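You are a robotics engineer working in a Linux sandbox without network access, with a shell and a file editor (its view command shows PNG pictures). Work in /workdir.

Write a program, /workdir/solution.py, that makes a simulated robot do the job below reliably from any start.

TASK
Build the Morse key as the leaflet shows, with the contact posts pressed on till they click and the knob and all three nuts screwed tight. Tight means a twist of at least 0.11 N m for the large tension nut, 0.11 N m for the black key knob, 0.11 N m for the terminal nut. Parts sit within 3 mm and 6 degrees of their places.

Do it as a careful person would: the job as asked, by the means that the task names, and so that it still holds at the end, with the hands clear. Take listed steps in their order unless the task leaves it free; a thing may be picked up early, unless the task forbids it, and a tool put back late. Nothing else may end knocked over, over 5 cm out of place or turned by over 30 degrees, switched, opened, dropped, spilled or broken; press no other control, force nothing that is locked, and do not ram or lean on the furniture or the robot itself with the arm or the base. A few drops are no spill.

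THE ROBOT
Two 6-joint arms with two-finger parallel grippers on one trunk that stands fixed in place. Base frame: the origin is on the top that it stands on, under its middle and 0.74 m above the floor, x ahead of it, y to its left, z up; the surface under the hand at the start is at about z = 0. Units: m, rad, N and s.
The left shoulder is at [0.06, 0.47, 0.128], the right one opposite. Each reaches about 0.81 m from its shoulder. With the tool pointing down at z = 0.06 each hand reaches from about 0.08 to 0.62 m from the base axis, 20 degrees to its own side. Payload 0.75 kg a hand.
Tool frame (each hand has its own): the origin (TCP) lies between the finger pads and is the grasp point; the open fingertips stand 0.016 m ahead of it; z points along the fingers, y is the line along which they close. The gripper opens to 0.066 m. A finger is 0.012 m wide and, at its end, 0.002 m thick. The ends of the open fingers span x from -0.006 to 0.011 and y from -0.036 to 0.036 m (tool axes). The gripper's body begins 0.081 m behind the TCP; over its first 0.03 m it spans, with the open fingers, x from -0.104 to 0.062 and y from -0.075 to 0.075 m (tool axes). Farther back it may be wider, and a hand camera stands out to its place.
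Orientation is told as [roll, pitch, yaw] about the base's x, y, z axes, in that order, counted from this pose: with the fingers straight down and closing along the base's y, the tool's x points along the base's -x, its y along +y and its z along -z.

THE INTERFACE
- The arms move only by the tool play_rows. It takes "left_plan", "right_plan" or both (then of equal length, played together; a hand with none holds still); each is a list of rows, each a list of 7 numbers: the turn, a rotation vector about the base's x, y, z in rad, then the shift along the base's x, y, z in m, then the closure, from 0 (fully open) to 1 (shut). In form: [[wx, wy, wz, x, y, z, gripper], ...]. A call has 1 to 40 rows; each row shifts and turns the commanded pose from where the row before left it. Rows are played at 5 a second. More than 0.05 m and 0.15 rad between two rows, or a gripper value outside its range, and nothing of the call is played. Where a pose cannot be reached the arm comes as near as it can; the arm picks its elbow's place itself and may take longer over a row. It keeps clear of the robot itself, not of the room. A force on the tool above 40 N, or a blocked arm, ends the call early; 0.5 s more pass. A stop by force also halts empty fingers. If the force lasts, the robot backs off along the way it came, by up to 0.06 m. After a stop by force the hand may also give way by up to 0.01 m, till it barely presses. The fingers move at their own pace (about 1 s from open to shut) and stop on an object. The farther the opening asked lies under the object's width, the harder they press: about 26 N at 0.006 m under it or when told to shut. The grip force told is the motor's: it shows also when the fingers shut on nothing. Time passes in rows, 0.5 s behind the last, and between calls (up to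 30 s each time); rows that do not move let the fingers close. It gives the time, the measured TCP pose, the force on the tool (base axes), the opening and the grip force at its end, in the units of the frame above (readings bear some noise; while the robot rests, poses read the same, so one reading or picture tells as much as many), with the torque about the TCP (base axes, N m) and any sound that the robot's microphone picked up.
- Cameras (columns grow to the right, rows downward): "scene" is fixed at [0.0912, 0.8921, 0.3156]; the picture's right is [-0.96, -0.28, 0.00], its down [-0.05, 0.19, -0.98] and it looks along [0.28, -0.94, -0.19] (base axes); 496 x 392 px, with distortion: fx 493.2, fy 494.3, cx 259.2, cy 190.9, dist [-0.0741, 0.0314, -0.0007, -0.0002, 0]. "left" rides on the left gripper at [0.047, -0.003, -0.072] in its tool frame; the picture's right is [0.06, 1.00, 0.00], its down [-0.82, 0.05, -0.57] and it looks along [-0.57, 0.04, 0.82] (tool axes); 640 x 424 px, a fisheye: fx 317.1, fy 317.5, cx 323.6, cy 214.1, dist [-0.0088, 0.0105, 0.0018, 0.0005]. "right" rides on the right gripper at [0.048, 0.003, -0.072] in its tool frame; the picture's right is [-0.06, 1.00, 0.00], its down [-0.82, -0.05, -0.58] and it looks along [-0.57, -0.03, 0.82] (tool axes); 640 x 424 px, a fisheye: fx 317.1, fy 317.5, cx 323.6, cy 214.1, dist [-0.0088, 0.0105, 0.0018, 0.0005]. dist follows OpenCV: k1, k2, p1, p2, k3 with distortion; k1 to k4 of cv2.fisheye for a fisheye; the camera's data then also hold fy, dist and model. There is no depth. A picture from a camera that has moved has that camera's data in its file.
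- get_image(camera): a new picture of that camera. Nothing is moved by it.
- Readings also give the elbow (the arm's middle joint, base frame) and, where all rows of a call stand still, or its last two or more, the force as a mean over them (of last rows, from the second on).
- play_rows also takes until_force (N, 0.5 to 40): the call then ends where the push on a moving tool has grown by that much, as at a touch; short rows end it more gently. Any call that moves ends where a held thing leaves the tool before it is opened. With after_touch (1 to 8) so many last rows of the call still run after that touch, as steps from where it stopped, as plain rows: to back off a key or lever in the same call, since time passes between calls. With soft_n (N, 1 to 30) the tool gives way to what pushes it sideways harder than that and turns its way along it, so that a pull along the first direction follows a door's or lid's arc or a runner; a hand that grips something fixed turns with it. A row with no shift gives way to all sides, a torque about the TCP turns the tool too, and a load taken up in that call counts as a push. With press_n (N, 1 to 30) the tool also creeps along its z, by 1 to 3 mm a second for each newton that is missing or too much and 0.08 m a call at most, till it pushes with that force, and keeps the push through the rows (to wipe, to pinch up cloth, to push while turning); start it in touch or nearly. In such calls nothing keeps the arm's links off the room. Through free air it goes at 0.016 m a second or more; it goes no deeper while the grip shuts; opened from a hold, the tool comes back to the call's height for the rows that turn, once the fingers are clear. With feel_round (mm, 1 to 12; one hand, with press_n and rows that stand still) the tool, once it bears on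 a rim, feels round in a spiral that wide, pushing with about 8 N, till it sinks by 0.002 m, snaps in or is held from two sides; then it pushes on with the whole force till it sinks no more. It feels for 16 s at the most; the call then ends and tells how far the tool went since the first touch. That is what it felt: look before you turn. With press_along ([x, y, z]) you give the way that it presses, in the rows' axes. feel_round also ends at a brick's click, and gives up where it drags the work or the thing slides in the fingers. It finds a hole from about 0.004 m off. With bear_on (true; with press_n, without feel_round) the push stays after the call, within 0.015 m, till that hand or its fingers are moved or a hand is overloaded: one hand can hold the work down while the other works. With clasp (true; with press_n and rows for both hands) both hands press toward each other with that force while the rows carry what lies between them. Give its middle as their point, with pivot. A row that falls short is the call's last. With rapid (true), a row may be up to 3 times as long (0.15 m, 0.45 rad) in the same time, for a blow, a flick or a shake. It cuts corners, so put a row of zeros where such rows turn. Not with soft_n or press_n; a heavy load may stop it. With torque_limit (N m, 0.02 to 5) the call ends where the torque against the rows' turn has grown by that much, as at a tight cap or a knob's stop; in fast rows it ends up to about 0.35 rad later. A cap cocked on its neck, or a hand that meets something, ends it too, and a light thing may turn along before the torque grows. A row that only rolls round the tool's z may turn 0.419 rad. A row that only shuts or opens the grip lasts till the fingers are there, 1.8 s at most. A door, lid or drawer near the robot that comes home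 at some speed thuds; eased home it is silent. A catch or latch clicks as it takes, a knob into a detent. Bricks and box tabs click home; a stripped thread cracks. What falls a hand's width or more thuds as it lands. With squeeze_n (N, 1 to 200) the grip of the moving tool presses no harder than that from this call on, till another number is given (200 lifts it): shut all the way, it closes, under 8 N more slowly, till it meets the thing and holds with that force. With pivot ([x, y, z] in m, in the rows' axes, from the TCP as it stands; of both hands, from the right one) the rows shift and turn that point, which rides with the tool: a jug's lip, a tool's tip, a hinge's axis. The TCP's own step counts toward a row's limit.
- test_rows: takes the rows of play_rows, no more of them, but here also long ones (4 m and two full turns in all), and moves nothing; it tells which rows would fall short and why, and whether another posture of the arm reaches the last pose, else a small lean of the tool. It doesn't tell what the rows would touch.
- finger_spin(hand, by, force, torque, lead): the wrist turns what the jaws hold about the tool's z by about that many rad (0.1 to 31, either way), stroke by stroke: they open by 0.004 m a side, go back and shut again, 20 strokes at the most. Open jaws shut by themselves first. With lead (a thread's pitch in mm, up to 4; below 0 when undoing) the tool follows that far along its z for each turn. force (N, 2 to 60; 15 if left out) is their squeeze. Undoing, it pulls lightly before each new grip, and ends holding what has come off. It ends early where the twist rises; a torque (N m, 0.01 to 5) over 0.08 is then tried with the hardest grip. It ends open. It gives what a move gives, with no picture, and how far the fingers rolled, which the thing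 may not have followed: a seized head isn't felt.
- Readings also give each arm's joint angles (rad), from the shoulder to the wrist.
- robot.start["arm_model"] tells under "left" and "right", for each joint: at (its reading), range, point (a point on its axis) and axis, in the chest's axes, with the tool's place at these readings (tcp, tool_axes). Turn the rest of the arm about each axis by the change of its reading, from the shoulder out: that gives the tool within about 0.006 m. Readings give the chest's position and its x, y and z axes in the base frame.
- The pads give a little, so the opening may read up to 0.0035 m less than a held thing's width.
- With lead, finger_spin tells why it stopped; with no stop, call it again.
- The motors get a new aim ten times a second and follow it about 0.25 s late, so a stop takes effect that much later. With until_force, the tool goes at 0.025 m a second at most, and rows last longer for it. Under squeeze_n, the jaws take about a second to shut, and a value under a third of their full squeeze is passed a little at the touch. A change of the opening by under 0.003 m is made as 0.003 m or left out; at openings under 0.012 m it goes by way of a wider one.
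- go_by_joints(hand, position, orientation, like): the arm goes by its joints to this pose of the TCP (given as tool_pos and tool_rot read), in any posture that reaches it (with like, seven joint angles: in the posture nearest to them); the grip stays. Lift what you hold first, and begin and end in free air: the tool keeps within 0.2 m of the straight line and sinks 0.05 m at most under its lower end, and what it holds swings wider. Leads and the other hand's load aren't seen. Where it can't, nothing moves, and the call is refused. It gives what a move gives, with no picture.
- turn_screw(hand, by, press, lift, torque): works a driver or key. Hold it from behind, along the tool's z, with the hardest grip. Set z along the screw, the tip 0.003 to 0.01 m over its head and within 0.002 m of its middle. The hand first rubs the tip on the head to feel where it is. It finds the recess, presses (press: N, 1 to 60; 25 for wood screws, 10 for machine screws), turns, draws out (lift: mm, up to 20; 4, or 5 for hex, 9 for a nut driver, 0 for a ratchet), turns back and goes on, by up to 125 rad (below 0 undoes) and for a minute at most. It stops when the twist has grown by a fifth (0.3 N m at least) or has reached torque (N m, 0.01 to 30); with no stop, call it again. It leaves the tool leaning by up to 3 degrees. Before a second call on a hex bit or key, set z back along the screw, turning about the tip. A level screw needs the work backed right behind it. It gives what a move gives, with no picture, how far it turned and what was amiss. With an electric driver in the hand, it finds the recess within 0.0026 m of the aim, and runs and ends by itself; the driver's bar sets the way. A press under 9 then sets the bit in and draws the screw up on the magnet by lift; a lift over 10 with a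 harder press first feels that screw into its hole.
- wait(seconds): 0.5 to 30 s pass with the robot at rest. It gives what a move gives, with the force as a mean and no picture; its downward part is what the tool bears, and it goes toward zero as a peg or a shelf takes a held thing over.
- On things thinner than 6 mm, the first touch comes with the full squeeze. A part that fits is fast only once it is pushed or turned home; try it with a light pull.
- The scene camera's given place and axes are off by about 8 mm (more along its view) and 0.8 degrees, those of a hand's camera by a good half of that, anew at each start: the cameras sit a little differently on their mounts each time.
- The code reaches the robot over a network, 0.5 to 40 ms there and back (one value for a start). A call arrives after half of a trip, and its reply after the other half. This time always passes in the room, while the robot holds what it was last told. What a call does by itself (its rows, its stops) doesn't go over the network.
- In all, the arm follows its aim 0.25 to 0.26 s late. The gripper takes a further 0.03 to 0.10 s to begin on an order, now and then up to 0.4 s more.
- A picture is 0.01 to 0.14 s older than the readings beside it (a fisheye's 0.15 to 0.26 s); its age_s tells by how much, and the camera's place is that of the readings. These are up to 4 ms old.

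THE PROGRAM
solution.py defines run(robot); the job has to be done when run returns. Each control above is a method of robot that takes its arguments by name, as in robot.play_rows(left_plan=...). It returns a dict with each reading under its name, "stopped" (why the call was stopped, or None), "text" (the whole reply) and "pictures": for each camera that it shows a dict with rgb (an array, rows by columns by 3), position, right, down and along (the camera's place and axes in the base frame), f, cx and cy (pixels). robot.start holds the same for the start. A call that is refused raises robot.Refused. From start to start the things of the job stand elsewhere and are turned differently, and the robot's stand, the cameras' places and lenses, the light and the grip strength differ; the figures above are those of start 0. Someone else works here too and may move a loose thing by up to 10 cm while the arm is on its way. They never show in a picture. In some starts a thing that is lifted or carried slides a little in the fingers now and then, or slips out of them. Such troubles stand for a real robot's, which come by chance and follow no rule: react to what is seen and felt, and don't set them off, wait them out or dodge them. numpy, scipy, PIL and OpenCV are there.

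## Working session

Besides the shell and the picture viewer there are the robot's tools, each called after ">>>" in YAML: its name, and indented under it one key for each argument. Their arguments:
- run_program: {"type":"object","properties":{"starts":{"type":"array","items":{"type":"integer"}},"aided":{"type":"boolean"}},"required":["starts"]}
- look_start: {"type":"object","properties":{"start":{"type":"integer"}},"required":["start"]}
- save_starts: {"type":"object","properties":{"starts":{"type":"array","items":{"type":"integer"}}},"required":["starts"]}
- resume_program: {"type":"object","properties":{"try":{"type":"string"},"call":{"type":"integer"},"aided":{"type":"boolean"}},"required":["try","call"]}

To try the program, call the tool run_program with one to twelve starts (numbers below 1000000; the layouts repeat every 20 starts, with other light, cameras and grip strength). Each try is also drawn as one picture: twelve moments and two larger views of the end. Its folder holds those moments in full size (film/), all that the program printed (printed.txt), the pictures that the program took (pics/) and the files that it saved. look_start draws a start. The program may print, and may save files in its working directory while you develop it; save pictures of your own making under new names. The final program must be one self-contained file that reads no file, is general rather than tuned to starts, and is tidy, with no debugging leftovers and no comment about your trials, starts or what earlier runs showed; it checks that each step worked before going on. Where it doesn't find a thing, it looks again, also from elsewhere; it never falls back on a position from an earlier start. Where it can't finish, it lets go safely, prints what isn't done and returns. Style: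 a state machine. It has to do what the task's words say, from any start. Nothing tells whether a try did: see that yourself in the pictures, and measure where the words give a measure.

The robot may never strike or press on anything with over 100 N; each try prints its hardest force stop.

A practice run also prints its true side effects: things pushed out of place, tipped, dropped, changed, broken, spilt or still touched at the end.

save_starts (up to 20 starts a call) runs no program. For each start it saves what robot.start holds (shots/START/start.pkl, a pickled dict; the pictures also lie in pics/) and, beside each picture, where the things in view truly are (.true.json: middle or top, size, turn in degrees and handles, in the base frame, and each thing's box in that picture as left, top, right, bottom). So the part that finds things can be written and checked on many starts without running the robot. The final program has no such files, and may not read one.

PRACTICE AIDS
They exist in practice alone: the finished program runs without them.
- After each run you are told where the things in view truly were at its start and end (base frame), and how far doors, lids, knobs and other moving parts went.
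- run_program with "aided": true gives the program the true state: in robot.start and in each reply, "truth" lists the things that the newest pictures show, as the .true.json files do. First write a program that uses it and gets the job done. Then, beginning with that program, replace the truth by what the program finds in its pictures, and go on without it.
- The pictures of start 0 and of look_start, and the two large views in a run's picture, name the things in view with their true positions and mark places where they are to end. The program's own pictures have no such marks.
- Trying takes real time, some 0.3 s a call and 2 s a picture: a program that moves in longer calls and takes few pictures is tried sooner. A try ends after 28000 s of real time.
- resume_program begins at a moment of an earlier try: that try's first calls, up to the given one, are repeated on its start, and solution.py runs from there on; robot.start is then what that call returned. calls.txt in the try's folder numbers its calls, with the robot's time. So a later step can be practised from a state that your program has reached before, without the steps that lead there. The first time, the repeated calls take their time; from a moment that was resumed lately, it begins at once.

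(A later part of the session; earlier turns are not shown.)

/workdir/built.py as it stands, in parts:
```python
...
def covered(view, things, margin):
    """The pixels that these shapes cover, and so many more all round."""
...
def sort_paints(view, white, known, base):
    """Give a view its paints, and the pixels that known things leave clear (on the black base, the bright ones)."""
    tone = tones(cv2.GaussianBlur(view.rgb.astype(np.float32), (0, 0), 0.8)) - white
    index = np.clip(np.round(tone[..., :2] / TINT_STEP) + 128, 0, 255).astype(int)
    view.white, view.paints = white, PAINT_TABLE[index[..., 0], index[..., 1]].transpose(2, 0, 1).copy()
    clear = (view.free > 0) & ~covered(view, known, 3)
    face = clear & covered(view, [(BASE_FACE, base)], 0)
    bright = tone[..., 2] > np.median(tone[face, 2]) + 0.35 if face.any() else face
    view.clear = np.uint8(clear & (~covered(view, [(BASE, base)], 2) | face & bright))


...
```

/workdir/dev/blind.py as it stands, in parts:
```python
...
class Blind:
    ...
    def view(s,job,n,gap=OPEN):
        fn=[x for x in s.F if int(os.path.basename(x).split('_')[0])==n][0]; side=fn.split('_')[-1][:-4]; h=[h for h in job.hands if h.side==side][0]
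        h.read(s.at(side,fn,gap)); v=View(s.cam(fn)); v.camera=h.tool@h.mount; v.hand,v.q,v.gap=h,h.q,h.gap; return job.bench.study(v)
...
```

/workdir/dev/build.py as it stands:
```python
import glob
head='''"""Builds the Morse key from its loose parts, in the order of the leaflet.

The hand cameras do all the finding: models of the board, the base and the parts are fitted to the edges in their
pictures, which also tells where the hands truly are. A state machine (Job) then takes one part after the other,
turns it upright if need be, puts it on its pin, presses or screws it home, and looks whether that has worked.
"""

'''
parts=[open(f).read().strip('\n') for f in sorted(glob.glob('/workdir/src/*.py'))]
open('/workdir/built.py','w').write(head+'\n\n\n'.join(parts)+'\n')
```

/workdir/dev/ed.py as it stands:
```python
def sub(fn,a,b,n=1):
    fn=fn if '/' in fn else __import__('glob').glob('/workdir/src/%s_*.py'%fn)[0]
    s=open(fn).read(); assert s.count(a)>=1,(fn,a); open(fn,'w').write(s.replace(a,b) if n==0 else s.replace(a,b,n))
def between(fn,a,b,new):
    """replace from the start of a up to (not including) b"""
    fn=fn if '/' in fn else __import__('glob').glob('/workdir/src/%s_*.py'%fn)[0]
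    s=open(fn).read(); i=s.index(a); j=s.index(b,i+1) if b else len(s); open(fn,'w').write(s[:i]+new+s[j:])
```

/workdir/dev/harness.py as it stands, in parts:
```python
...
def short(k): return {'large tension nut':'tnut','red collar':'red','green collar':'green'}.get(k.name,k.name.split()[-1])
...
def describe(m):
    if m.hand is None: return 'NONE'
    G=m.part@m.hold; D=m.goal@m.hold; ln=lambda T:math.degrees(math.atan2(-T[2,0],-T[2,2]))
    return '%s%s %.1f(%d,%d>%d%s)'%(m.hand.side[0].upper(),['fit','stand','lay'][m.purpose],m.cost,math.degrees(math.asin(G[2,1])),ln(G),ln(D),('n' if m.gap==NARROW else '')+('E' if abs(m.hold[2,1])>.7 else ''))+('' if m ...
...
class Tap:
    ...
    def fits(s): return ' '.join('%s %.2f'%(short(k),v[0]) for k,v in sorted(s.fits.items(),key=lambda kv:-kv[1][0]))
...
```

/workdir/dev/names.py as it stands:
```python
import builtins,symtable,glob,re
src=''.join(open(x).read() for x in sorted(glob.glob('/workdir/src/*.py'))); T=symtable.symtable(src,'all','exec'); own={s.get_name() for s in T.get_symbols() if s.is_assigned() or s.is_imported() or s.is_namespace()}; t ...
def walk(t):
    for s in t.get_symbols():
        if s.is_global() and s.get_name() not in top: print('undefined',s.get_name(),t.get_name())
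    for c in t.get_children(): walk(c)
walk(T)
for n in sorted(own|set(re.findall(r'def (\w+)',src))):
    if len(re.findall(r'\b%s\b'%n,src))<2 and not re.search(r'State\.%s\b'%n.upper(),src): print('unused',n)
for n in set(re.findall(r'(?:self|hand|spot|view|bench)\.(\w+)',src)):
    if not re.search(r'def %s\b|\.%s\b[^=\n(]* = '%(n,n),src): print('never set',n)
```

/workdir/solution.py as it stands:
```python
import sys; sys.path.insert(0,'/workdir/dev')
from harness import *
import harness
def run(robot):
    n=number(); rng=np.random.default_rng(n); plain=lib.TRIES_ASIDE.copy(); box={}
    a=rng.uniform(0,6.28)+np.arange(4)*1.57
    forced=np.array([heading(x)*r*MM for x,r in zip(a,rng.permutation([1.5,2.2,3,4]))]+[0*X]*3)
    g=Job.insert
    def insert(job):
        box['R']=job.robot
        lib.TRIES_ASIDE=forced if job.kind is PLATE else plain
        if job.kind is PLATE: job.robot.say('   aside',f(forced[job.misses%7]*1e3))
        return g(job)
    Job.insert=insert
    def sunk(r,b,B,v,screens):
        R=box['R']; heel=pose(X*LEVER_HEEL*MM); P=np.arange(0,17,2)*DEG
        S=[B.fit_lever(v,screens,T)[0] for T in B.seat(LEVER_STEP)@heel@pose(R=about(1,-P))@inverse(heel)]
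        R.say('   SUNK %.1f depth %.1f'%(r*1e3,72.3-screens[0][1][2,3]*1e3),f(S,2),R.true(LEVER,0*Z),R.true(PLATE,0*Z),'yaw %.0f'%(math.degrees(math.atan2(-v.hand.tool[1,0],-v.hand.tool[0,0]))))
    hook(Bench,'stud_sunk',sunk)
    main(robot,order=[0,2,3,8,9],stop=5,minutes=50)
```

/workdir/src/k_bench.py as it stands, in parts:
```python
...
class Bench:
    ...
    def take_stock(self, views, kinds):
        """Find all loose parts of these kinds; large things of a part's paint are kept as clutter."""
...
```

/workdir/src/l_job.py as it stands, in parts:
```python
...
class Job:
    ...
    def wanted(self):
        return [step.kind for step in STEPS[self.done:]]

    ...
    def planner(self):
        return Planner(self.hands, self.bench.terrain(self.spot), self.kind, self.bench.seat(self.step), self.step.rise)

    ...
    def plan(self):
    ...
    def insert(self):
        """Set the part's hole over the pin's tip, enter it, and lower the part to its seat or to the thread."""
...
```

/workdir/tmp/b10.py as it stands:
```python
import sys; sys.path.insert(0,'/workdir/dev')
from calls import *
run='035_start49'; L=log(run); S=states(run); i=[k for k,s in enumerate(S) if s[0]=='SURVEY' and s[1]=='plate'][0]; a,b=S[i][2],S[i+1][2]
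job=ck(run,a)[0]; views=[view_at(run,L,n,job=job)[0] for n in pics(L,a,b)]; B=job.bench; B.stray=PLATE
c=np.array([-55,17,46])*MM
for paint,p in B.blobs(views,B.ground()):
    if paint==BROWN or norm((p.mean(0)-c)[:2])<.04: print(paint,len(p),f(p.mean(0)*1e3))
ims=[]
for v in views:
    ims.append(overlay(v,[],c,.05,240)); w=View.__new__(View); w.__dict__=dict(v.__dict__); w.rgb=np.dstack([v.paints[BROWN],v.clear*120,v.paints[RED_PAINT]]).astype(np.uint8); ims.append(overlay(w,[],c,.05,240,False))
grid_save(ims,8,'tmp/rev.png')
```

```bash
cd /workdir && python - <<'EOF'
import sys; sys.path.insert(0,'dev')
from ed import *
sub('h','''    """Give a view its paints, and the pixels that known things leave clear (on the black base, the bright ones)."""
''','''    """Give a view its paints, and the pixels that known things leave clear (on the base, those that are not black)."""
''')
sub('h','''    view.clear = np.uint8(clear & (~covered(view, [(BASE, base)], 2) | face & bright))
''','''    coloured = view.paints[BRASS:].max(0) > 170
    view.clear = np.uint8(clear & (~covered(view, [(BASE, base)], 2) | face & (bright | coloured)))
''')
EOF
cat >> tmp/b10.py <<'EOF'
B.take_stock(views,set(job.wanted()))
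for s in B.spots: print(short(s.kind),'%.2f'%s.fits[s.kind][0],lie(s.kind,s.pose))
EOF
python tmp/b10.py
```

```text
4 209 [-59.0 16.0 35.3]
tnut 0.37 [-89.7 449.1 10.8] t90 d-116
plate 1.02 [-54.6 15.7 46.3] t58 d92
knob 0.86 [78.3 -290.7 24.2] t0 d150
tnut 1.16 [-125.7 -6.0 16.5] t0 d10
post 0.96 [50.2 114.5 17.1] t90 d-71
nut 1.04 [121.0 248.9 16.5] t0 d-44
nut 1.02 [-133.1 104.0 16.5] t0 d50
bush 1.09 [74.9 317.0 3.9] t0 d-140
red 1.17 [-122.9 -148.9 14.9] t0 d-80
green 1.04 [-131.7 223.9 14.9] t0 d-140
tnut 0.50 [-100.0 432.7 10.8] t90 d57
```

```bash
cd /workdir && cat >> tmp/b10.py <<'EOF'
s=[s for s in B.spots if s.kind is PLATE][0]; job.spot=s; print(describe(job.planner().plan(s.pose,np.zeros)))
EOF
python tmp/b10.py | tail -1; (time python dev/replay.py 036_start49 036_start41 036_start44 036_start52 036_start53 036_start55 > tmp/r1.txt 2>&1) & python dev/replay.py 036_start56 036_start59 036_start60 036_start67 036_start70 036_start123 > tmp/r2.txt 2>&1; wait; cat tmp/r1.txt tmp/r2.txt | cut -c1-200
```

```text
Rfit 4.4(8,39>-18)
036_start49 15 spots 1 robot [-371 118]
   extra post 0.78 [133 -75 15]
   extra spring 0.44 [-211 -311 7]
   passes 18
036_start41 13 spots 1 robot [-321 69]
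   post   [152 87] t89 Llay 23.1(-9,24>24)@36,125 Lstand 11.1(0,-36>54)@-28,90 Rfit 0.3(0,-3>-3) 
   passes 19
036_start44 13 spots 1 robot [-366 69]
   post   [116 -133] t89 Rlay 18.3(0,-5>-5)@78,-111 Rstand 10.3(0,-36>54)@-84,-120 Rfit 0.1(0,0>0) 
   post   [113 37] t90 Rlay 21.3(-9,0>0)@50,-81 Rstand 10.5(0,-42>48)@0,-90 Rfit 0.0(0,0>0) 
   nut    [-172 37] t179 Rlay 21.3(0,-36>53)@-89,-116 Rstand 10.6(0,-36>54)@-112,0 Rfit 0.7(0,6>6) 
   passes 20
036_start52 14 spots 1 robot [-370 -79]
   extra cradle 0.65 [-79 439 7]
   post   [77 76] t90 Llay 19.0(0,23>24)@-8,84 Lstand 9.6(0,-42>48)@0,90 Lfit 0.1(0,0>0) 
   spring [-35 332] t89 Lstand 33.4(9,-35>54)@-28,270 Lfit 1.0(0,0>0) 
   green  [52 312] t89 Llay 24.4(9,-5>-5n)@51,270 Lstand 10.6(0,-36>54)@84,240 Lfit 0.0(0,0>0) 
   passes 21
036_start53 13 spots 1 robot [-316 -29]
   post   [152 146] t179 Llay 21.7(0,-36>53)@92,275 Lstand 10.8(0,-36>54)@-28,90 Lfit 0.1(0,0>0) 
   passes 16
036_start55 13 spots 1 robot [-318 67]
   nut    [57 326] t179 Llay 22.3(0,-36>53)@0,216 Lstand 10.3(0,48>-42)@-28,90 Rfit 0.0(0,0>0) 
   passes 18
036_start56 13 spots 1 robot [-313 65]
   passes 16
036_start59 13 spots 1 robot [-315 -26]
   post   [61 -75] t90 Rlay 18.9(0,23>24)@-33,81 Lstand 10.2(0,-42>48)@-28,90 Lfit 0.0(0,0>0) 
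   passes 17
036_start60 13 spots 1 robot [-366 -30]
   post   [166 -42] t143 Rlay 19.1(0,35>-17)@-45,-90 Lstand 10.4(0,-42>48)@28,90 Lfit 0.3(0,6>6)  BAD contact post [ 2.9 -2.4  2.8] tilt 143/90
   passes 16
036_start67 13 spots 1 robot [-372 -29]
   passes 15
036_start70 13 spots 1 robot [-366 -29]
   post   [104 11] t90 Llay 21.7(-9,0>0)@50,81 Lstand 10.0(0,-42>48)@28,90 Lfit 0.3(0,6>6) 
   passes 17
036_start123 14 spots 1 robot [-373 71]
   extra spring 0.53 [-212 -362 7]
   post   [116 -30] t90 Rlay 18.6(0,5>6)@50,-81 Rstand 9.9(0,-42>48)@56,-90 Rfit 0.3(0,6>6) 
   post   [121 -118] t90 Rlay 18.2(0,5>6)@50,-81 Rstand 9.6(0,-42>48)@56,-90 Rfit 0.0(0,0>0) 
   passes 19
real	4m32.694s
user	4m29.500s
sys	0m0.171s
```

```bash
cd /workdir && python dev/build.py && python dev/names.py; cp built.py solution.py; cp built.py tmp/solution_037.py; rm -rf tmp/src_037; cp -r src tmp/src_037; awk 'length>120' solution.py | wc -l; wc solution.py; python -c "import solution"
```

```text
unused run
never set CORNER
never set SIZE
0
  2292  14047 115208 solution.py
```

>>> run_program:
  starts: [125,126,127,128,129,130,131,132,133,134,135,136]

```text
start 125: the program ran to its end; ended at 1277 s after 958 calls; force stops 0; side effects: none; picture: runs/037_start125/film.png
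truly, at the start (base frame, m): brass bearing cradle middle [0.379, 0.148, 0.027], turned 62.0 degrees; coil spring middle [0.303, 0.133, 0.02], turned -58.0 degrees; brass key lever middle [0.312, -0.245, 0.03], turned -90.0 degrees; white bush middle [0.277, 0.2, 0.014], turned -74.0 degrees; brown finger plate middle [0.38, -0.31, 0.02], turned -90.0 degrees; green collar middle [0.281, 0.066, 0.015], turned -95.0 degrees; red collar middle [0.157, -0.148, 0.005], turned 160.0 degrees; contact post middle [0.469, -0.191, 0.01], turned 12.0 degrees; contact post middle [0.491, -0.128, 0.007], turned -22.0 degrees; large tension nut middle [0.184, -0.059, 0.017], turned 28.0 degrees; black key knob middle [0.445, -0.315, 0.024], turned 16.0 degrees; terminal nut middle [0.233, 0.075, 0.017], turned 87.0 degrees; terminal nut middle [0.216, -0.1, 0.017], turned -61.0 degrees; morse key base middle [0.32, -0.07, 0.043], turned -90.0 degrees; beige job board middle [0.32, -0.07, 0.012], turned -90.0 degrees; morse key leaflet middle [0.599, -0.072, 0.133], turned -90.0 degrees
truly, at the end (base frame, m): brass bearing cradle middle [0.333, -0.083, 0.045], turned -97.0 degrees; coil spring middle [0.305, -0.079, 0.038], turned -85.0 degrees; brass key lever middle [0.311, -0.08, 0.06], turned -98.0 degrees; white bush middle [0.305, -0.08, 0.062], turned 136.0 degrees; brown finger plate middle [0.25, -0.071, 0.06], turned -130.0 degrees; green collar middle [0.382, -0.051, 0.035], turned -108.0 degrees; red collar middle [0.371, -0.127, 0.035], turned 124.0 degrees; contact post middle [0.277, -0.076, 0.038], turned 155.0 degrees; contact post middle [0.368, -0.088, 0.038], turned 138.0 degrees; large tension nut middle [0.305, -0.08, 0.072], turned 20.0 degrees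; black key knob middle [0.25, -0.071, 0.077], turned 4.0 degrees; terminal nut middle [0.371, -0.127, 0.046], turned 25.0 degrees; terminal nut middle [0.381, -0.051, 0.046], turned -72.0 degrees; duster middle [0.302, 0.401, 0.018], its own corners [[0.232, 0.376, 0.001], [0.18, 0.428, 0.007], [0.45, 0.407, 0.001], [0.328, 0.286, 0.001]], 28% lying open; morse key base middle [0.319, -0.081, 0.043], turned -97.0 degrees; beige job board middle [0.32, -0.07, 0.012], turned -90.0 degrees
The terminal nut is tight: 0.28 N m after 6.2 turns.
The terminal nut is tight: 0.18 N m after 6.2 turns.
The large tension nut is tight: 0.16 N m after 6.1 turns.
The black key knob is tight: 0.33 N m after 6.2 turns.
The Morse key is built.

start 126: the program ran to its end; ended at 1404 s after 1032 calls; force stops 0; side effects: none; picture: runs/037_start126/film.png
truly, at the start (base frame, m): brass bearing cradle middle [0.439, 0.149, 0.027], turned -132.0 degrees; coil spring middle [0.309, -0.221, 0.02], turned 128.0 degrees; brass key lever middle [0.424, -0.312, 0.022], turned -3.0 degrees; white bush middle [0.189, 0.127, 0.014], turned 92.0 degrees; brown finger plate middle [0.38, -0.31, 0.02], turned -90.0 degrees; green collar middle [0.225, 0.18, 0.015], turned -34.0 degrees; red collar middle [0.257, -0.369, 0.015], turned 140.0 degrees; contact post middle [0.47, -0.002, 0.007], turned -10.0 degrees; contact post middle [0.438, -0.049, 0.017], turned -146.0 degrees; large tension nut middle [0.295, -0.164, 0.017], turned -176.0 degrees; black key knob middle [0.297, -0.292, 0.024], turned -75.0 degrees; terminal nut middle [0.198, -0.039, 0.017], turned 2.0 degrees; terminal nut middle [0.16, 0.084, 0.008], turned 90.0 degrees; morse key base middle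 [0.32, -0.07, 0.043], turned -90.0 degrees; beige job board middle [0.32, -0.07, 0.012], turned -90.0 degrees; morse key leaflet middle [0.585, -0.07, 0.133], turned -90.0 degrees
truly, at the end (base frame, m): brass bearing cradle middle [0.333, -0.074, 0.045], turned 88.0 degrees; coil spring middle [0.305, -0.074, 0.038], turned 103.0 degrees; brass key lever middle [0.311, -0.074, 0.06], turned -92.0 degrees; white bush middle [0.304, -0.074, 0.062], turned 177.0 degrees; brown finger plate middle [0.249, -0.072, 0.06], turned -122.0 degrees; red collar middle [0.376, -0.113, 0.035], turned 158.0 degrees; contact post middle [0.369, -0.075, 0.038], turned 163.0 degrees; contact post middle [0.277, -0.072, 0.038], turned 87.0 degrees; large tension nut middle [0.305, -0.073, 0.072], turned 101.0 degrees; black key knob middle [0.249, -0.072, 0.076], turned -101.0 degrees; terminal nut middle [0.375, -0.113, 0.046], turned -46.0 degrees; terminal nut middle [0.378, -0.037, 0.046], turned 126.0 degrees; duster middle [0.302, 0.401, 0.018], its own corners [[0.232, 0.376, 0.001], [0.18, 0.428, 0.007], [0.45, 0.406, 0.001], [0.328, 0.286, 0.001]], 28% lying open; morse key base middle [0.319, -0.074, 0.043], turned -92.0 degrees; beige job board middle [0.32, -0.07, 0.012], turned -90.0 degrees
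Setback: the contact post was not where it had been seen.
Setback: the contact post did not click.
The terminal nut is tight: 0.15 N m after 6.3 turns.
The terminal nut is tight: 0.18 N m after 6.2 turns.
The large tension nut is tight: 0.24 N m after 6.2 turns.
The black key knob is tight: 0.30 N m after 6.2 turns.
The Morse key is built.

start 127: the program ran to its end; ended at 1365 s after 986 calls; force stops 0; side effects: none; picture: runs/037_start127/film.png
truly, at the start (base frame, m): brass bearing cradle middle [0.476, 0.083, 0.027], turned 95.0 degrees; coil spring middle [0.252, -0.008, 0.02], turned 149.0 degrees; brass key lever middle [0.362, -0.145, 0.03], turned -90.0 degrees; white bush middle [0.295, 0.31, 0.014], turned 143.0 degrees; brown finger plate middle [0.43, -0.21, 0.02], turned -90.0 degrees; green collar middle [0.251, 0.277, 0.015], turned 86.0 degrees; red collar middle [0.251, -0.177, 0.015], turned 123.0 degrees; contact post middle [0.425, 0.203, 0.017], turned -40.0 degrees; contact post middle [0.504, -0.075, 0.017], turned -152.0 degrees; large tension nut middle [0.433, -0.265, 0.017], turned -128.0 degrees; black key knob middle [0.368, -0.207, 0.024], turned 177.0 degrees; terminal nut middle [0.353, 0.25, 0.017], turned -165.0 degrees; terminal nut middle [0.374, 0.285, 0.017], turned -4.0 degrees; morse key base middle [0.37, 0.03, 0.043], turned -90.0 degrees; beige job board middle [0.37, 0.03, 0.012], turned -90.0 degrees; morse key leaflet middle [0.643, 0.025, 0.133], turned -88.0 degrees
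truly, at the end (base frame, m): brass bearing cradle middle [0.381, 0.036, 0.045], turned 91.0 degrees; coil spring middle [0.354, 0.035, 0.038], turned -160.0 degrees; brass key lever middle [0.36, 0.036, 0.06], turned -90.0 degrees; white bush middle [0.353, 0.036, 0.062], turned 107.0 degrees; brown finger plate middle [0.297, 0.036, 0.06], turned -135.0 degrees; green collar middle [0.425, 0.075, 0.035], turned 97.0 degrees; red collar middle [0.426, 0.0, 0.035], turned 110.0 degrees; contact post middle [0.326, 0.036, 0.038], turned 69.0 degrees; contact post middle [0.418, 0.037, 0.038], turned -140.0 degrees; large tension nut middle [0.354, 0.036, 0.072], turned -135.0 degrees; black key knob middle [0.298, 0.036, 0.076], turned 137.0 degrees; terminal nut middle [0.425, 0.075, 0.046], turned 159.0 degrees; terminal nut middle [0.426, -0.001, 0.046], turned -82.0 degrees; duster middle [0.352, 0.501, 0.018], its own corners [[0.282, 0.476, 0.001], [0.23, 0.528, 0.007], [0.5, 0.506, 0.001], [0.378, 0.386, 0.001]], 28% lying open; morse key base middle [0.368, 0.036, 0.043], turned -89.0 degrees; beige job board middle [0.37, 0.03, 0.012], turned -90.0 degrees
Setback: the green collar was not found.
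The terminal nut is tight: 0.17 N m after 6.0 turns.
The terminal nut is tight: 0.19 N m after 6.1 turns.
The large tension nut is tight: 0.21 N m after 6.1 turns.
The black key knob is tight: 0.35 N m after 6.2 turns.
The Morse key is built.

start 128: the program ran to its end; ended at 1356 s after 1010 calls; force stops 0; side effects: none; picture: runs/037_start128/film.png
truly, at the start (base frame, m): brass bearing cradle middle [0.421, 0.159, 0.027], turned -20.0 degrees; coil spring middle [0.195, 0.275, 0.02], turned 150.0 degrees; brass key lever middle [0.312, -0.145, 0.03], turned -90.0 degrees; white bush middle [0.272, 0.258, 0.014], turned -26.0 degrees; brown finger plate middle [0.38, -0.21, 0.02], turned -90.0 degrees; green collar middle [0.392, 0.34, 0.005], turned 176.0 degrees; red collar middle [0.226, -0.212, 0.015], turned -76.0 degrees; contact post middle [0.478, 0.106, 0.007], turned 3.0 degrees; contact post middle [0.415, -0.142, 0.017], turned -42.0 degrees; large tension nut middle [0.165, 0.084, 0.01], turned -81.0 degrees; black key knob middle [0.286, -0.241, 0.024], turned 75.0 degrees; terminal nut middle [0.323, 0.142, 0.017], turned -30.0 degrees; terminal nut middle [0.276, -0.097, 0.017], turned 144.0 degrees; morse key base middle [0.32, 0.03, 0.043], turned -90.0 degrees; beige job board middle [0.32, 0.03, 0.012], turned -90.0 degrees; morse key leaflet middle [0.587, -0.006, 0.133], turned -89.0 degrees
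truly, at the end (base frame, m): brass bearing cradle middle [0.326, 0.032, 0.045], turned 95.0 degrees; coil spring middle [0.298, 0.029, 0.038], turned -174.0 degrees; brass key lever middle [0.304, 0.03, 0.06], turned -85.0 degrees; white bush middle [0.298, 0.03, 0.062], turned -22.0 degrees; brown finger plate middle [0.243, 0.024, 0.06], turned -128.0 degrees; green collar middle [0.367, 0.074, 0.035], turned -155.0 degrees; red collar middle [0.373, -0.002, 0.035], turned -69.0 degrees; contact post middle [0.27, 0.028, 0.038], turned -28.0 degrees; contact post middle [0.362, 0.035, 0.038], turned -135.0 degrees; large tension nut middle [0.298, 0.03, 0.072], turned -160.0 degrees; black key knob middle [0.243, 0.024, 0.076], turned 45.0 degrees; terminal nut middle [0.373, -0.002, 0.046], turned -67.0 degrees; terminal nut middle [0.367, 0.074, 0.046], turned 147.0 degrees; duster middle [0.302, 0.501, 0.018], its own corners [[0.232, 0.476, 0.001], [0.18, 0.528, 0.007], [0.45, 0.507, 0.001], [0.328, 0.386, 0.001]], 28% lying open; morse key base middle [0.312, 0.031, 0.043], turned -86.0 degrees; beige job board middle [0.32, 0.03, 0.012], turned -90.0 degrees
The terminal nut is tight: 0.17 N m after 6.1 turns.
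The terminal nut is tight: 0.17 N m after 6.2 turns.
Setback: the large tension nut slid in the fingers.
The large tension nut is tight: 0.27 N m after 6.2 turns.
The black key knob is tight: 0.36 N m after 6.1 turns.
The Morse key is built.

start 129: the program ran to its end; ended at 1469 s after 1040 calls; force stops 0; side effects: none; picture: runs/037_start129/film.png
truly, at the start (base frame, m): brass bearing cradle middle [0.433, 0.095, 0.027], turned 83.0 degrees; coil spring middle [0.352, 0.012, 0.02], turned 6.0 degrees; brass key lever middle [0.366, -0.249, 0.022], turned 110.0 degrees; white bush middle [0.445, 0.197, 0.004], turned -160.0 degrees; brown finger plate middle [0.43, -0.36, 0.02], turned -90.0 degrees; green collar middle [0.238, 0.104, 0.015], turned -153.0 degrees; red collar middle [0.247, -0.269, 0.015], turned -64.0 degrees; contact post middle [0.5, -0.194, 0.017], turned 162.0 degrees; contact post middle [0.497, -0.012, 0.017], turned -86.0 degrees; large tension nut middle [0.244, -0.126, 0.017], turned 74.0 degrees; black key knob middle [0.448, -0.411, 0.024], turned 115.0 degrees; terminal nut middle [0.491, 0.128, 0.017], turned -140.0 degrees; terminal nut middle [0.237, -0.017, 0.017], turned 73.0 degrees; morse key base middle [0.37, -0.12, 0.043], turned -90.0 degrees; beige job board middle [0.37, -0.12, 0.012], turned -90.0 degrees; duster middle [0.352, 0.351, 0.018], its own corners [[0.282, 0.326, 0.001], [0.23, 0.378, 0.007], [0.5, 0.356, 0.001], [0.378, 0.236, 0.001]], 28% lying open
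truly, at the end (base frame, m): brass bearing cradle middle [0.382, -0.128, 0.045], turned -93.0 degrees; coil spring middle [0.354, -0.127, 0.038], turned -49.0 degrees; brass key lever middle [0.36, -0.127, 0.06], turned -94.0 degrees; white bush middle [0.353, -0.127, 0.062], turned 163.0 degrees; brown finger plate middle [0.298, -0.123, 0.06], turned -140.0 degrees; green collar middle [0.428, -0.093, 0.035], turned 169.0 degrees; red collar middle [0.423, -0.169, 0.035], turned -79.0 degrees; contact post middle [0.418, -0.13, 0.038], turned 176.0 degrees; contact post middle [0.326, -0.125, 0.038], turned 45.0 degrees; large tension nut middle [0.354, -0.126, 0.072], turned 58.0 degrees; black key knob middle [0.298, -0.123, 0.076], turned 96.0 degrees; terminal nut middle [0.423, -0.169, 0.046], turned 132.0 degrees; terminal nut middle [0.428, -0.093, 0.046], turned 22.0 degrees; duster middle [0.352, 0.351, 0.018], its own corners [[0.282, 0.326, 0.001], [0.23, 0.378, 0.007], [0.5, 0.356, 0.001], [0.378, 0.236, 0.001]], 28% lying open; morse key base middle [0.368, -0.127, 0.043], turned -94.0 degrees; beige job board middle [0.37, -0.12, 0.012], turned -90.0 degrees
Setback: the contact post was not where it had been seen.
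Setback: the contact post was not found.
The terminal nut is tight: 0.19 N m after 6.2 turns.
The terminal nut is tight: 0.24 N m after 6.2 turns.
Setback: the brass key lever slipped from the fingers.
The large tension nut is tight: 0.23 N m after 6.2 turns.
The black key knob is tight: 0.39 N m after 6.2 turns.
The Morse key is built.

start 130: the program ran to its end; ended at 1388 s after 1053 calls; force stops 0; side effects: none; picture: runs/037_start130/film.png
truly, at the start (base frame, m): brass bearing cradle middle [0.396, 0.216, 0.027], turned -90.0 degrees; coil spring middle [0.252, 0.148, 0.02], turned -53.0 degrees; brass key lever middle [0.469, -0.28, 0.02], turned 55.0 degrees; white bush middle [0.257, 0.084, 0.014], turned -96.0 degrees; brown finger plate middle [0.43, -0.21, 0.02], turned -90.0 degrees; green collar middle [0.356, 0.112, 0.015], turned -123.0 degrees; red collar middle [0.218, -0.039, 0.007], turned 90.0 degrees; contact post middle [0.473, -0.089, 0.017], turned 134.0 degrees; contact post middle [0.474, 0.041, 0.017], turned 58.0 degrees; large tension nut middle [0.35, -0.086, 0.017], turned -117.0 degrees; black key knob middle [0.359, -0.212, 0.024], turned 120.0 degrees; terminal nut middle [0.345, 0.186, 0.017], turned 108.0 degrees; terminal nut middle [0.305, 0.309, 0.017], turned 71.0 degrees; morse key base middle [0.37, 0.03, 0.043], turned -90.0 degrees; beige job board middle [0.37, 0.03, 0.012], turned -90.0 degrees; duster middle [0.352, 0.501, 0.018], its own corners [[0.282, 0.476, 0.001], [0.23, 0.528, 0.007], [0.5, 0.506, 0.001], [0.378, 0.386, 0.001]], 28% lying open
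truly, at the end (base frame, m): brass bearing cradle middle [0.381, 0.042, 0.045], turned -85.0 degrees; coil spring middle [0.353, 0.038, 0.038], turned -6.0 degrees; brass key lever middle [0.359, 0.04, 0.06], turned -86.0 degrees; white bush middle [0.352, 0.04, 0.062], turned -94.0 degrees; brown finger plate middle [0.298, 0.036, 0.06], turned -113.0 degrees; green collar middle [0.422, 0.083, 0.035], turned -115.0 degrees; red collar middle [0.428, 0.008, 0.035], turned 23.0 degrees; contact post middle [0.417, 0.045, 0.038], turned 156.0 degrees; contact post middle [0.325, 0.037, 0.038], turned -92.0 degrees; large tension nut middle [0.353, 0.04, 0.072], turned 163.0 degrees; black key knob middle [0.297, 0.036, 0.076], turned 88.0 degrees; terminal nut middle [0.427, 0.007, 0.046], turned 89.0 degrees; terminal nut middle [0.422, 0.083, 0.046], turned 9.0 degrees; duster middle [0.352, 0.501, 0.018], its own corners [[0.282, 0.476, 0.001], [0.23, 0.528, 0.007], [0.5, 0.506, 0.001], [0.378, 0.386, 0.001]], 28% lying open; morse key base middle [0.367, 0.041, 0.043], turned -86.0 degrees; beige job board middle [0.37, 0.031, 0.012], turned -90.0 degrees
Setback: the contact post did not click.
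The terminal nut is tight: 0.19 N m after 6.2 turns.
The terminal nut is tight: 0.18 N m after 6.2 turns.
The large tension nut is tight: 0.24 N m after 6.2 turns.
The black key knob is tight: 0.37 N m after 6.2 turns.
The Morse key is built.

start 131: the program ran to its end; ended at 1434 s after 1019 calls; force stops 0; side effects: none; picture: runs/037_start131/film.png
truly, at the start (base frame, m): brass bearing cradle middle [0.337, 0.07, 0.027], turned -156.0 degrees; coil spring middle [0.204, -0.037, 0.02], turned 127.0 degrees; brass key lever middle [0.415, -0.336, 0.022], turned 171.0 degrees; white bush middle [0.158, 0.048, 0.004], turned 135.0 degrees; brown finger plate middle [0.38, -0.31, 0.02], turned -90.0 degrees; green collar middle [0.169, 0.142, 0.007], turned -78.0 degrees; red collar middle [0.258, -0.289, 0.015], turned -177.0 degrees; contact post middle [0.418, 0.058, 0.017], turned 1.0 degrees; contact post middle [0.478, 0.129, 0.01], turned -4.0 degrees; large tension nut middle [0.23, 0.144, 0.017], turned 177.0 degrees; black key knob middle [0.307, -0.247, 0.024], turned -154.0 degrees; terminal nut middle [0.449, 0.208, 0.017], turned -85.0 degrees; terminal nut middle [0.383, 0.202, 0.017], turned 8.0 degrees; morse key base middle [0.32, -0.07, 0.043], turned -90.0 degrees; beige job board middle [0.32, -0.07, 0.012], turned -90.0 degrees; morse key leaflet middle [0.585, -0.07, 0.133], turned -90.0 degrees
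truly, at the end (base frame, m): brass bearing cradle middle [0.333, -0.081, 0.045], turned -93.0 degrees; coil spring middle [0.303, -0.08, 0.038], turned 144.0 degrees; brass key lever middle [0.311, -0.079, 0.06], turned -92.0 degrees; white bush middle [0.304, -0.08, 0.062], turned -179.0 degrees; brown finger plate middle [0.249, -0.077, 0.06], turned -124.0 degrees; green collar middle [0.378, -0.045, 0.035], turned 120.0 degrees; red collar middle [0.374, -0.121, 0.035], turned -177.0 degrees; contact post middle [0.276, -0.078, 0.038], turned 98.0 degrees; contact post middle [0.368, -0.083, 0.038], turned -21.0 degrees; large tension nut middle [0.304, -0.079, 0.072], turned 64.0 degrees; black key knob middle [0.249, -0.077, 0.076], turned 171.0 degrees; terminal nut middle [0.378, -0.045, 0.046], turned 151.0 degrees; terminal nut middle [0.374, -0.121, 0.046], turned -55.0 degrees; duster middle [0.302, 0.401, 0.018], its own corners [[0.232, 0.376, 0.001], [0.18, 0.428, 0.007], [0.45, 0.407, 0.001], [0.328, 0.286, 0.001]], 28% lying open; morse key base middle [0.318, -0.08, 0.043], turned -93.0 degrees; beige job board middle [0.32, -0.07, 0.012], turned -90.0 degrees
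Setback: the green collar slid in the fingers.
The terminal nut is tight: 0.24 N m after 6.2 turns.
The terminal nut is tight: 0.23 N m after 6.3 turns.
The large tension nut is tight: 0.21 N m after 6.2 turns.
The black key knob is tight: 0.42 N m after 6.2 turns.
The Morse key is built.

start 132: the program ran to its end; ended at 1485 s after 1044 calls; force stops 0; side effects: none; picture: runs/037_start132/film.png
truly, at the start (base frame, m): brass bearing cradle middle [0.494, 0.026, 0.027], turned -177.0 degrees; coil spring middle [0.335, 0.413, 0.006], turned -6.0 degrees; brass key lever middle [0.362, -0.095, 0.03], turned -90.0 degrees; white bush middle [0.321, 0.286, 0.014], turned 126.0 degrees; brown finger plate middle [0.43, -0.16, 0.02], turned -90.0 degrees; green collar middle [0.422, 0.392, 0.007], turned 139.0 degrees; red collar middle [0.271, -0.064, 0.015], turned -4.0 degrees; contact post middle [0.407, 0.192, 0.017], turned 0.0 degrees; contact post middle [0.446, 0.155, 0.017], turned -43.0 degrees; large tension nut middle [0.502, -0.166, 0.017], turned -90.0 degrees; black key knob middle [0.534, -0.237, 0.014], turned 7.0 degrees; terminal nut middle [0.286, 0.276, 0.017], turned -160.0 degrees; terminal nut middle [0.232, 0.269, 0.017], turned 165.0 degrees; morse key base middle [0.37, 0.08, 0.043], turned -90.0 degrees; beige job board middle [0.37, 0.08, 0.012], turned -90.0 degrees; morse key leaflet middle [0.635, 0.08, 0.133], turned -90.0 degrees
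truly, at the end (base frame, m): brass bearing cradle middle [0.383, 0.084, 0.045], turned -89.0 degrees; coil spring middle [0.354, 0.084, 0.038], turned 109.0 degrees; brass key lever middle [0.361, 0.084, 0.06], turned -90.0 degrees; white bush middle [0.354, 0.083, 0.062], turned 111.0 degrees; brown finger plate middle [0.299, 0.084, 0.06], turned -93.0 degrees; red collar middle [0.427, 0.047, 0.035], turned 15.0 degrees; contact post middle [0.419, 0.085, 0.038], turned -137.0 degrees; contact post middle [0.327, 0.083, 0.038], turned 69.0 degrees; large tension nut middle [0.355, 0.083, 0.072], turned -4.0 degrees; black key knob middle [0.299, 0.084, 0.077], turned -163.0 degrees; terminal nut middle [0.428, 0.047, 0.046], turned 153.0 degrees; terminal nut middle [0.426, 0.123, 0.046], turned 137.0 degrees; duster middle [0.352, 0.551, 0.018], its own corners [[0.282, 0.526, 0.001], [0.23, 0.578, 0.007], [0.5, 0.557, 0.001], [0.378, 0.436, 0.001]], 28% lying open; morse key base middle [0.369, 0.084, 0.043], turned -89.0 degrees; beige job board middle [0.37, 0.081, 0.012], turned -90.0 degrees
Setback: the coil spring could not be gripped.
Setback: the coil spring slid in the fingers.
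Setback: the coil spring did not go onto its pin.
The terminal nut is tight: 0.17 N m after 6.1 turns.
The terminal nut is tight: 0.18 N m after 6.1 turns.
The large tension nut is tight: 0.20 N m after 6.0 turns.
The black key knob is tight: 0.22 N m after 6.2 turns.
The Morse key is built.

start 133: the program ran to its end; ended at 1315 s after 988 calls; force stops 0; side effects: none; picture: runs/037_start133/film.png
truly, at the start (base frame, m): brass bearing cradle middle [0.372, 0.209, 0.027], turned -11.0 degrees; coil spring middle [0.293, -0.055, 0.02], turned -20.0 degrees; brass key lever middle [0.285, -0.104, 0.022], turned 87.0 degrees; white bush middle [0.315, 0.278, 0.014], turned 141.0 degrees; brown finger plate middle [0.38, -0.21, 0.02], turned -90.0 degrees; green collar middle [0.205, 0.194, 0.015], turned 173.0 degrees; red collar middle [0.17, -0.072, 0.005], turned 35.0 degrees; contact post middle [0.368, -0.045, 0.017], turned -56.0 degrees; contact post middle [0.472, 0.176, 0.01], turned -4.0 degrees; large tension nut middle [0.283, -0.23, 0.017], turned 85.0 degrees; black key knob middle [0.445, -0.231, 0.024], turned 156.0 degrees; terminal nut middle [0.191, 0.054, 0.017], turned 176.0 degrees; terminal nut middle [0.218, 0.095, 0.017], turned 69.0 degrees; morse key base middle [0.32, 0.03, 0.043], turned -90.0 degrees; beige job board middle [0.32, 0.03, 0.012], turned -90.0 degrees; morse key leaflet middle [0.592, 0.05, 0.133], turned -90.0 degrees
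truly, at the end (base frame, m): brass bearing cradle middle [0.328, 0.025, 0.045], turned 90.0 degrees; coil spring middle [0.299, 0.026, 0.038], turned 44.0 degrees; brass key lever middle [0.306, 0.024, 0.06], turned -89.0 degrees; white bush middle [0.3, 0.025, 0.062], turned 173.0 degrees; brown finger plate middle [0.244, 0.023, 0.06], turned -132.0 degrees; green collar middle [0.371, 0.063, 0.035], turned -165.0 degrees; red collar middle [0.371, -0.013, 0.035], turned 95.0 degrees; contact post middle [0.272, 0.025, 0.038], turned 66.0 degrees; contact post middle [0.364, 0.025, 0.038], turned -175.0 degrees; large tension nut middle [0.3, 0.025, 0.072], turned 37.0 degrees; black key knob middle [0.244, 0.023, 0.076], turned 133.0 degrees; terminal nut middle [0.372, 0.063, 0.046], turned 179.0 degrees; terminal nut middle [0.371, -0.013, 0.046], turned 47.0 degrees; duster middle [0.302, 0.501, 0.018], its own corners [[0.232, 0.476, 0.001], [0.18, 0.528, 0.007], [0.45, 0.507, 0.001], [0.328, 0.386, 0.001]], 28% lying open; morse key base middle [0.314, 0.025, 0.043], turned -90.0 degrees; beige job board middle [0.32, 0.03, 0.012], turned -90.0 degrees
Setback: the coil spring slid in the fingers.
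The terminal nut is tight: 0.19 N m after 6.1 turns.
The terminal nut is tight: 0.21 N m after 6.2 turns.
The large tension nut is tight: 0.27 N m after 6.2 turns.
The black key knob is tight: 0.29 N m after 6.2 turns.
The Morse key is built.

start 134: the program ran to its end; ended at 1454 s after 1084 calls; force stops 1, the hardest at 40 N; side effects: none; picture: runs/037_start134/film.png
truly, at the start (base frame, m): brass bearing cradle middle [0.476, 0.12, 0.027], turned 89.0 degrees; coil spring middle [0.462, 0.222, 0.02], turned 37.0 degrees; brass key lever middle [0.443, -0.305, 0.022], turned 127.0 degrees; white bush middle [0.33, 0.112, 0.014], turned 167.0 degrees; brown finger plate middle [0.43, -0.26, 0.02], turned -90.0 degrees; green collar middle [0.292, 0.125, 0.015], turned -19.0 degrees; red collar middle [0.284, -0.149, 0.015], turned -2.0 degrees; contact post middle [0.447, -0.112, 0.017], turned -133.0 degrees; contact post middle [0.505, 0.036, 0.017], turned -90.0 degrees; large tension nut middle [0.222, -0.044, 0.01], turned -52.0 degrees; black key knob middle [0.382, -0.162, 0.024], turned -158.0 degrees; terminal nut middle [0.321, 0.258, 0.017], turned -14.0 degrees; terminal nut middle [0.262, 0.028, 0.017], turned -107.0 degrees; morse key base middle [0.37, -0.02, 0.043], turned -90.0 degrees; beige job board middle [0.37, -0.02, 0.012], turned -90.0 degrees; morse key leaflet middle [0.642, 0.005, 0.133], turned -91.0 degrees
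truly, at the end (base frame, m): brass bearing cradle middle [0.383, -0.032, 0.045], turned 85.0 degrees; coil spring middle [0.354, -0.028, 0.038], turned -41.0 degrees; brass key lever middle [0.361, -0.03, 0.06], turned -96.0 degrees; white bush middle [0.355, -0.03, 0.062], turned 163.0 degrees; brown finger plate middle [0.299, -0.024, 0.06], turned -124.0 degrees; green collar middle [0.429, 0.002, 0.035], turned -16.0 degrees; contact post middle [0.327, -0.027, 0.038], turned -121.0 degrees; contact post middle [0.418, -0.035, 0.038], turned 35.0 degrees; large tension nut middle [0.354, -0.029, 0.072], turned 14.0 degrees; black key knob middle [0.299, -0.024, 0.076], turned 154.0 degrees; terminal nut middle [0.423, -0.073, 0.046], turned -14.0 degrees; terminal nut middle [0.429, 0.003, 0.046], turned -150.0 degrees; duster middle [0.352, 0.451, 0.018], its own corners [[0.282, 0.426, 0.001], [0.23, 0.478, 0.007], [0.5, 0.456, 0.001], [0.378, 0.336, 0.001]], 28% lying open; morse key base middle [0.368, -0.03, 0.043], turned -95.0 degrees
Setback: the contact post slipped from the fingers.
The terminal nut is tight: 0.21 N m after 6.2 turns.
The terminal nut is tight: 0.20 N m after 6.3 turns.
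The large tension nut is tight: 0.33 N m after 6.2 turns.
The black key knob is tight: 0.38 N m after 6.2 turns.
The Morse key is built.

start 135: the program ran to its end; ended at 1427 s after 1000 calls; force stops 0; side effects: none; picture: runs/037_start135/film.png
truly, at the start (base frame, m): brass bearing cradle middle [0.367, 0.133, 0.027], turned 29.0 degrees; coil spring middle [0.204, 0.075, 0.02], turned -48.0 degrees; brass key lever middle [0.312, -0.245, 0.03], turned -90.0 degrees; white bush middle [0.257, 0.209, 0.014], turned 107.0 degrees; brown finger plate middle [0.38, -0.31, 0.02], turned -90.0 degrees; green collar middle [0.309, 0.191, 0.015], turned 50.0 degrees; red collar middle [0.207, -0.214, 0.015], turned 59.0 degrees; contact post middle [0.436, -0.154, 0.017], turned 126.0 degrees; contact post middle [0.452, -0.068, 0.017], turned 159.0 degrees; large tension nut middle [0.267, -0.186, 0.017], turned 33.0 degrees; black key knob middle [0.44, -0.344, 0.024], turned 23.0 degrees; terminal nut middle [0.209, 0.156, 0.017], turned -118.0 degrees; terminal nut middle [0.377, 0.256, 0.007], turned -68.0 degrees; morse key base middle [0.32, -0.07, 0.043], turned -90.0 degrees; beige job board middle [0.32, -0.07, 0.012], turned -90.0 degrees; morse key leaflet middle [0.601, -0.101, 0.133], turned -90.0 degrees
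truly, at the end (base frame, m): brass bearing cradle middle [0.334, -0.08, 0.045], turned -95.0 degrees; coil spring middle [0.305, -0.077, 0.038], turned -95.0 degrees; brass key lever middle [0.312, -0.079, 0.06], turned -94.0 degrees; white bush middle [0.306, -0.079, 0.062], turned -9.0 degrees; brown finger plate middle [0.25, -0.074, 0.06], turned -114.0 degrees; green collar middle [0.38, -0.045, 0.035], turned 162.0 degrees; red collar middle [0.374, -0.121, 0.035], turned 45.0 degrees; contact post middle [0.278, -0.076, 0.038], turned -74.0 degrees; contact post middle [0.369, -0.083, 0.038], turned -48.0 degrees; large tension nut middle [0.306, -0.078, 0.072], turned -60.0 degrees; black key knob middle [0.25, -0.074, 0.077], turned 32.0 degrees; terminal nut middle [0.374, -0.121, 0.046], turned -46.0 degrees; terminal nut middle [0.38, -0.045, 0.046], turned 177.0 degrees; duster middle [0.302, 0.401, 0.018], its own corners [[0.232, 0.376, 0.001], [0.18, 0.428, 0.007], [0.45, 0.406, 0.001], [0.328, 0.286, 0.001]], 28% lying open; morse key base middle [0.319, -0.079, 0.043], turned -94.0 degrees; beige job board middle [0.32, -0.07, 0.012], turned -90.0 degrees
Setback: the terminal nut could not be gripped.
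Setback: the terminal nut could not be gripped.
The terminal nut is tight: 0.23 N m after 6.0 turns.
Setback: the terminal nut was not where it had been seen.
The terminal nut is tight: 0.18 N m after 6.1 turns.
Setback: the large tension nut was not found.
The large tension nut is tight: 0.25 N m after 6.2 turns.
The black key knob is tight: 0.24 N m after 6.1 turns.
The Morse key is built.

start 136: the program ran to its end; ended at 1408 s after 1076 calls; force stops 0; side effects: none; picture: runs/037_start136/film.png
truly, at the start (base frame, m): brass bearing cradle middle [0.452, -0.155, 0.027], turned -88.0 degrees; coil spring middle [0.31, -0.219, 0.02], turned 166.0 degrees; brass key lever middle [0.271, -0.35, 0.022], turned 161.0 degrees; white bush middle [0.407, 0.211, 0.014], turned -114.0 degrees; brown finger plate middle [0.38, -0.31, 0.02], turned -90.0 degrees; green collar middle [0.223, 0.07, 0.015], turned 34.0 degrees; red collar middle [0.158, -0.264, 0.005], turned -177.0 degrees; contact post middle [0.443, -0.09, 0.017], turned 115.0 degrees; contact post middle [0.444, -0.252, 0.017], turned -178.0 degrees; large tension nut middle [0.317, 0.036, 0.017], turned 34.0 degrees; black key knob middle [0.447, -0.299, 0.024], turned 65.0 degrees; terminal nut middle [0.254, 0.189, 0.017], turned -26.0 degrees; terminal nut middle [0.259, 0.074, 0.017], turned -135.0 degrees; morse key base middle [0.32, -0.07, 0.043], turned -90.0 degrees; beige job board middle [0.32, -0.07, 0.012], turned -90.0 degrees; morse key leaflet middle [0.592, -0.168, 0.133], turned -89.0 degrees
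truly, at the end (base frame, m): brass bearing cradle middle [0.33, -0.078, 0.045], turned 87.0 degrees; coil spring middle [0.303, -0.077, 0.038], turned 132.0 degrees; brass key lever middle [0.308, -0.077, 0.06], turned -92.0 degrees; white bush middle [0.303, -0.077, 0.062], turned 80.0 degrees; brown finger plate middle [0.246, -0.075, 0.06], turned -126.0 degrees; green collar middle [0.377, -0.043, 0.035], turned 24.0 degrees; red collar middle [0.373, -0.118, 0.035], turned 156.0 degrees; contact post middle [0.275, -0.075, 0.038], turned 129.0 degrees; contact post middle [0.367, -0.08, 0.038], turned 33.0 degrees; large tension nut middle [0.303, -0.077, 0.072], turned -34.0 degrees; black key knob middle [0.246, -0.076, 0.076], turned 41.0 degrees; terminal nut middle [0.373, -0.118, 0.046], turned -63.0 degrees; terminal nut middle [0.377, -0.042, 0.046], turned -171.0 degrees; duster middle [0.302, 0.401, 0.018], its own corners [[0.232, 0.376, 0.001], [0.18, 0.428, 0.007], [0.45, 0.406, 0.001], [0.328, 0.286, 0.001]], 28% lying open; morse key base middle [0.317, -0.077, 0.043], turned -93.0 degrees; beige job board middle [0.32, -0.07, 0.012], turned -90.0 degrees
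Setback: the contact post did not click.
Setback: the contact post slid in the fingers.
Setback: the contact post did not click.
The terminal nut is tight: 0.15 N m after 6.2 turns.
The terminal nut is tight: 0.16 N m after 6.2 turns.
The large tension nut is tight: 0.25 N m after 6.2 turns.
The black key knob is tight: 0.32 N m after 6.2 turns.
The Morse key is built.
```

View /workdir/runs/037_start125/film.png

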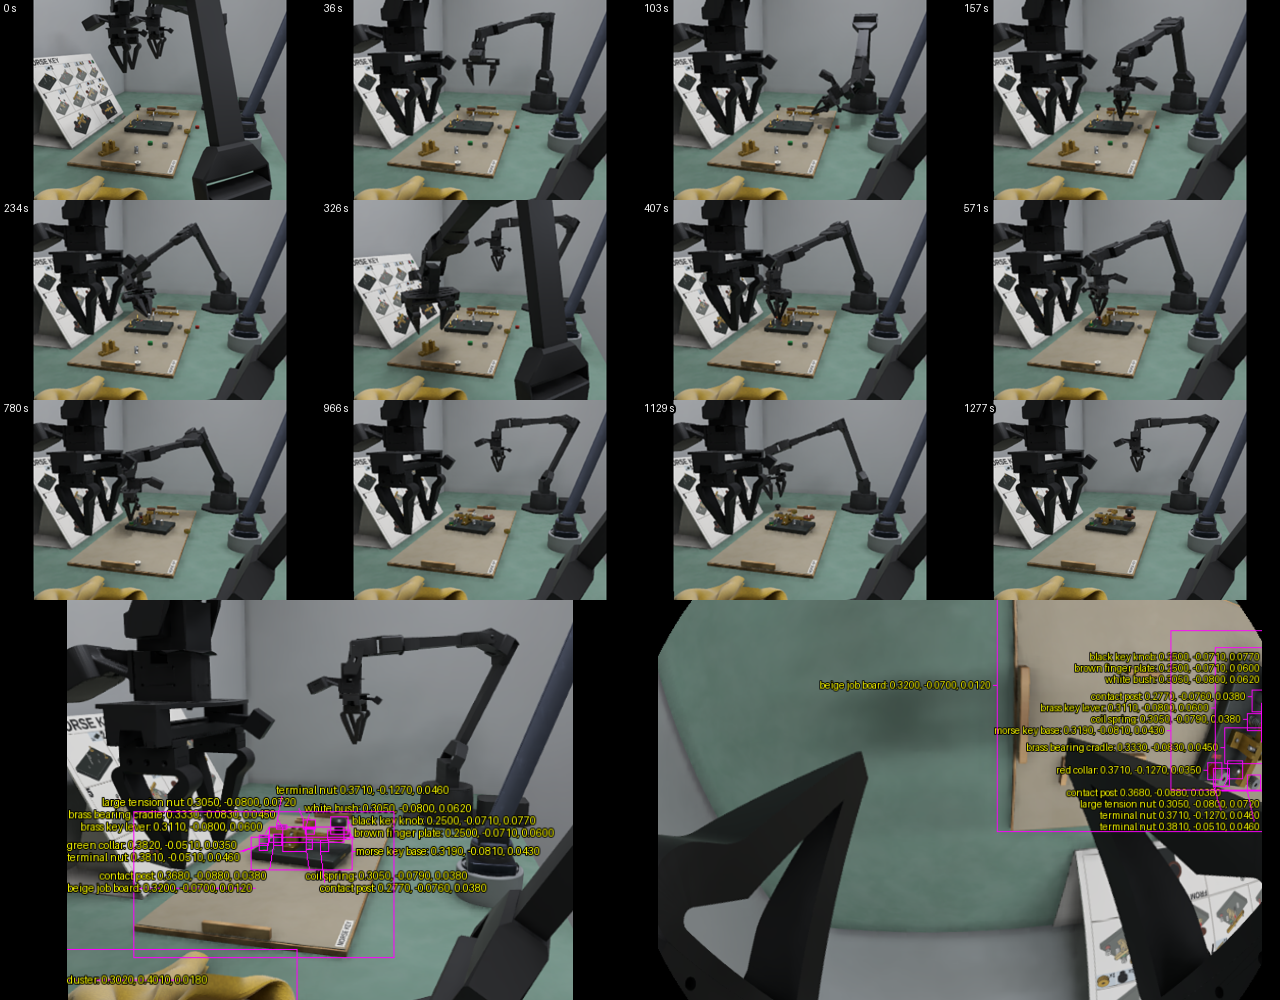

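```bash
cd /workdir && python dev/ends.py 037; ls runs/037_start125 runs/037_start125/film; cat dev/ends.py
```

```text
runs/037_start125:
calls.txt
film
film.png
pics
printed.txt
solution.py

runs/037_start125/film:
00_0s.png
01_36s.png
02_103s.png
03_157s.png
04_234s.png
05_326s.png
06_407s.png
07_571s.png
08_780s.png
09_966s.png
10_1129s.png
11_1277s.png
"""ends.py NNN: the last hand picture of each try."""
import sys,glob,os,cv2,numpy as np
ims=[]
for d in sorted(glob.glob('/workdir/runs/%s_*'%sys.argv[1])):
    fs=sorted(glob.glob(d+'/pics/*.png'),key=lambda x:int(os.path.basename(x).split('_')[0]))
    im=cv2.imread(fs[-int(sys.argv[2]) if len(sys.argv)>2 else -1])[:330,110:550].astype(np.float32)
    im=np.uint8(np.clip(255*(im/np.percentile(im,99))**.7,0,255)); cv2.putText(im,d.split('start')[1],(5,20),0,.7,(0,255,255),2); ims.append(im)
ims+=[0*ims[0]]*(-len(ims)%4)
cv2.imwrite('/workdir/tmp/ends.png',np.vstack([np.hstack(ims[i:i+4]) for i in range(0,len(ims),4)]))
```

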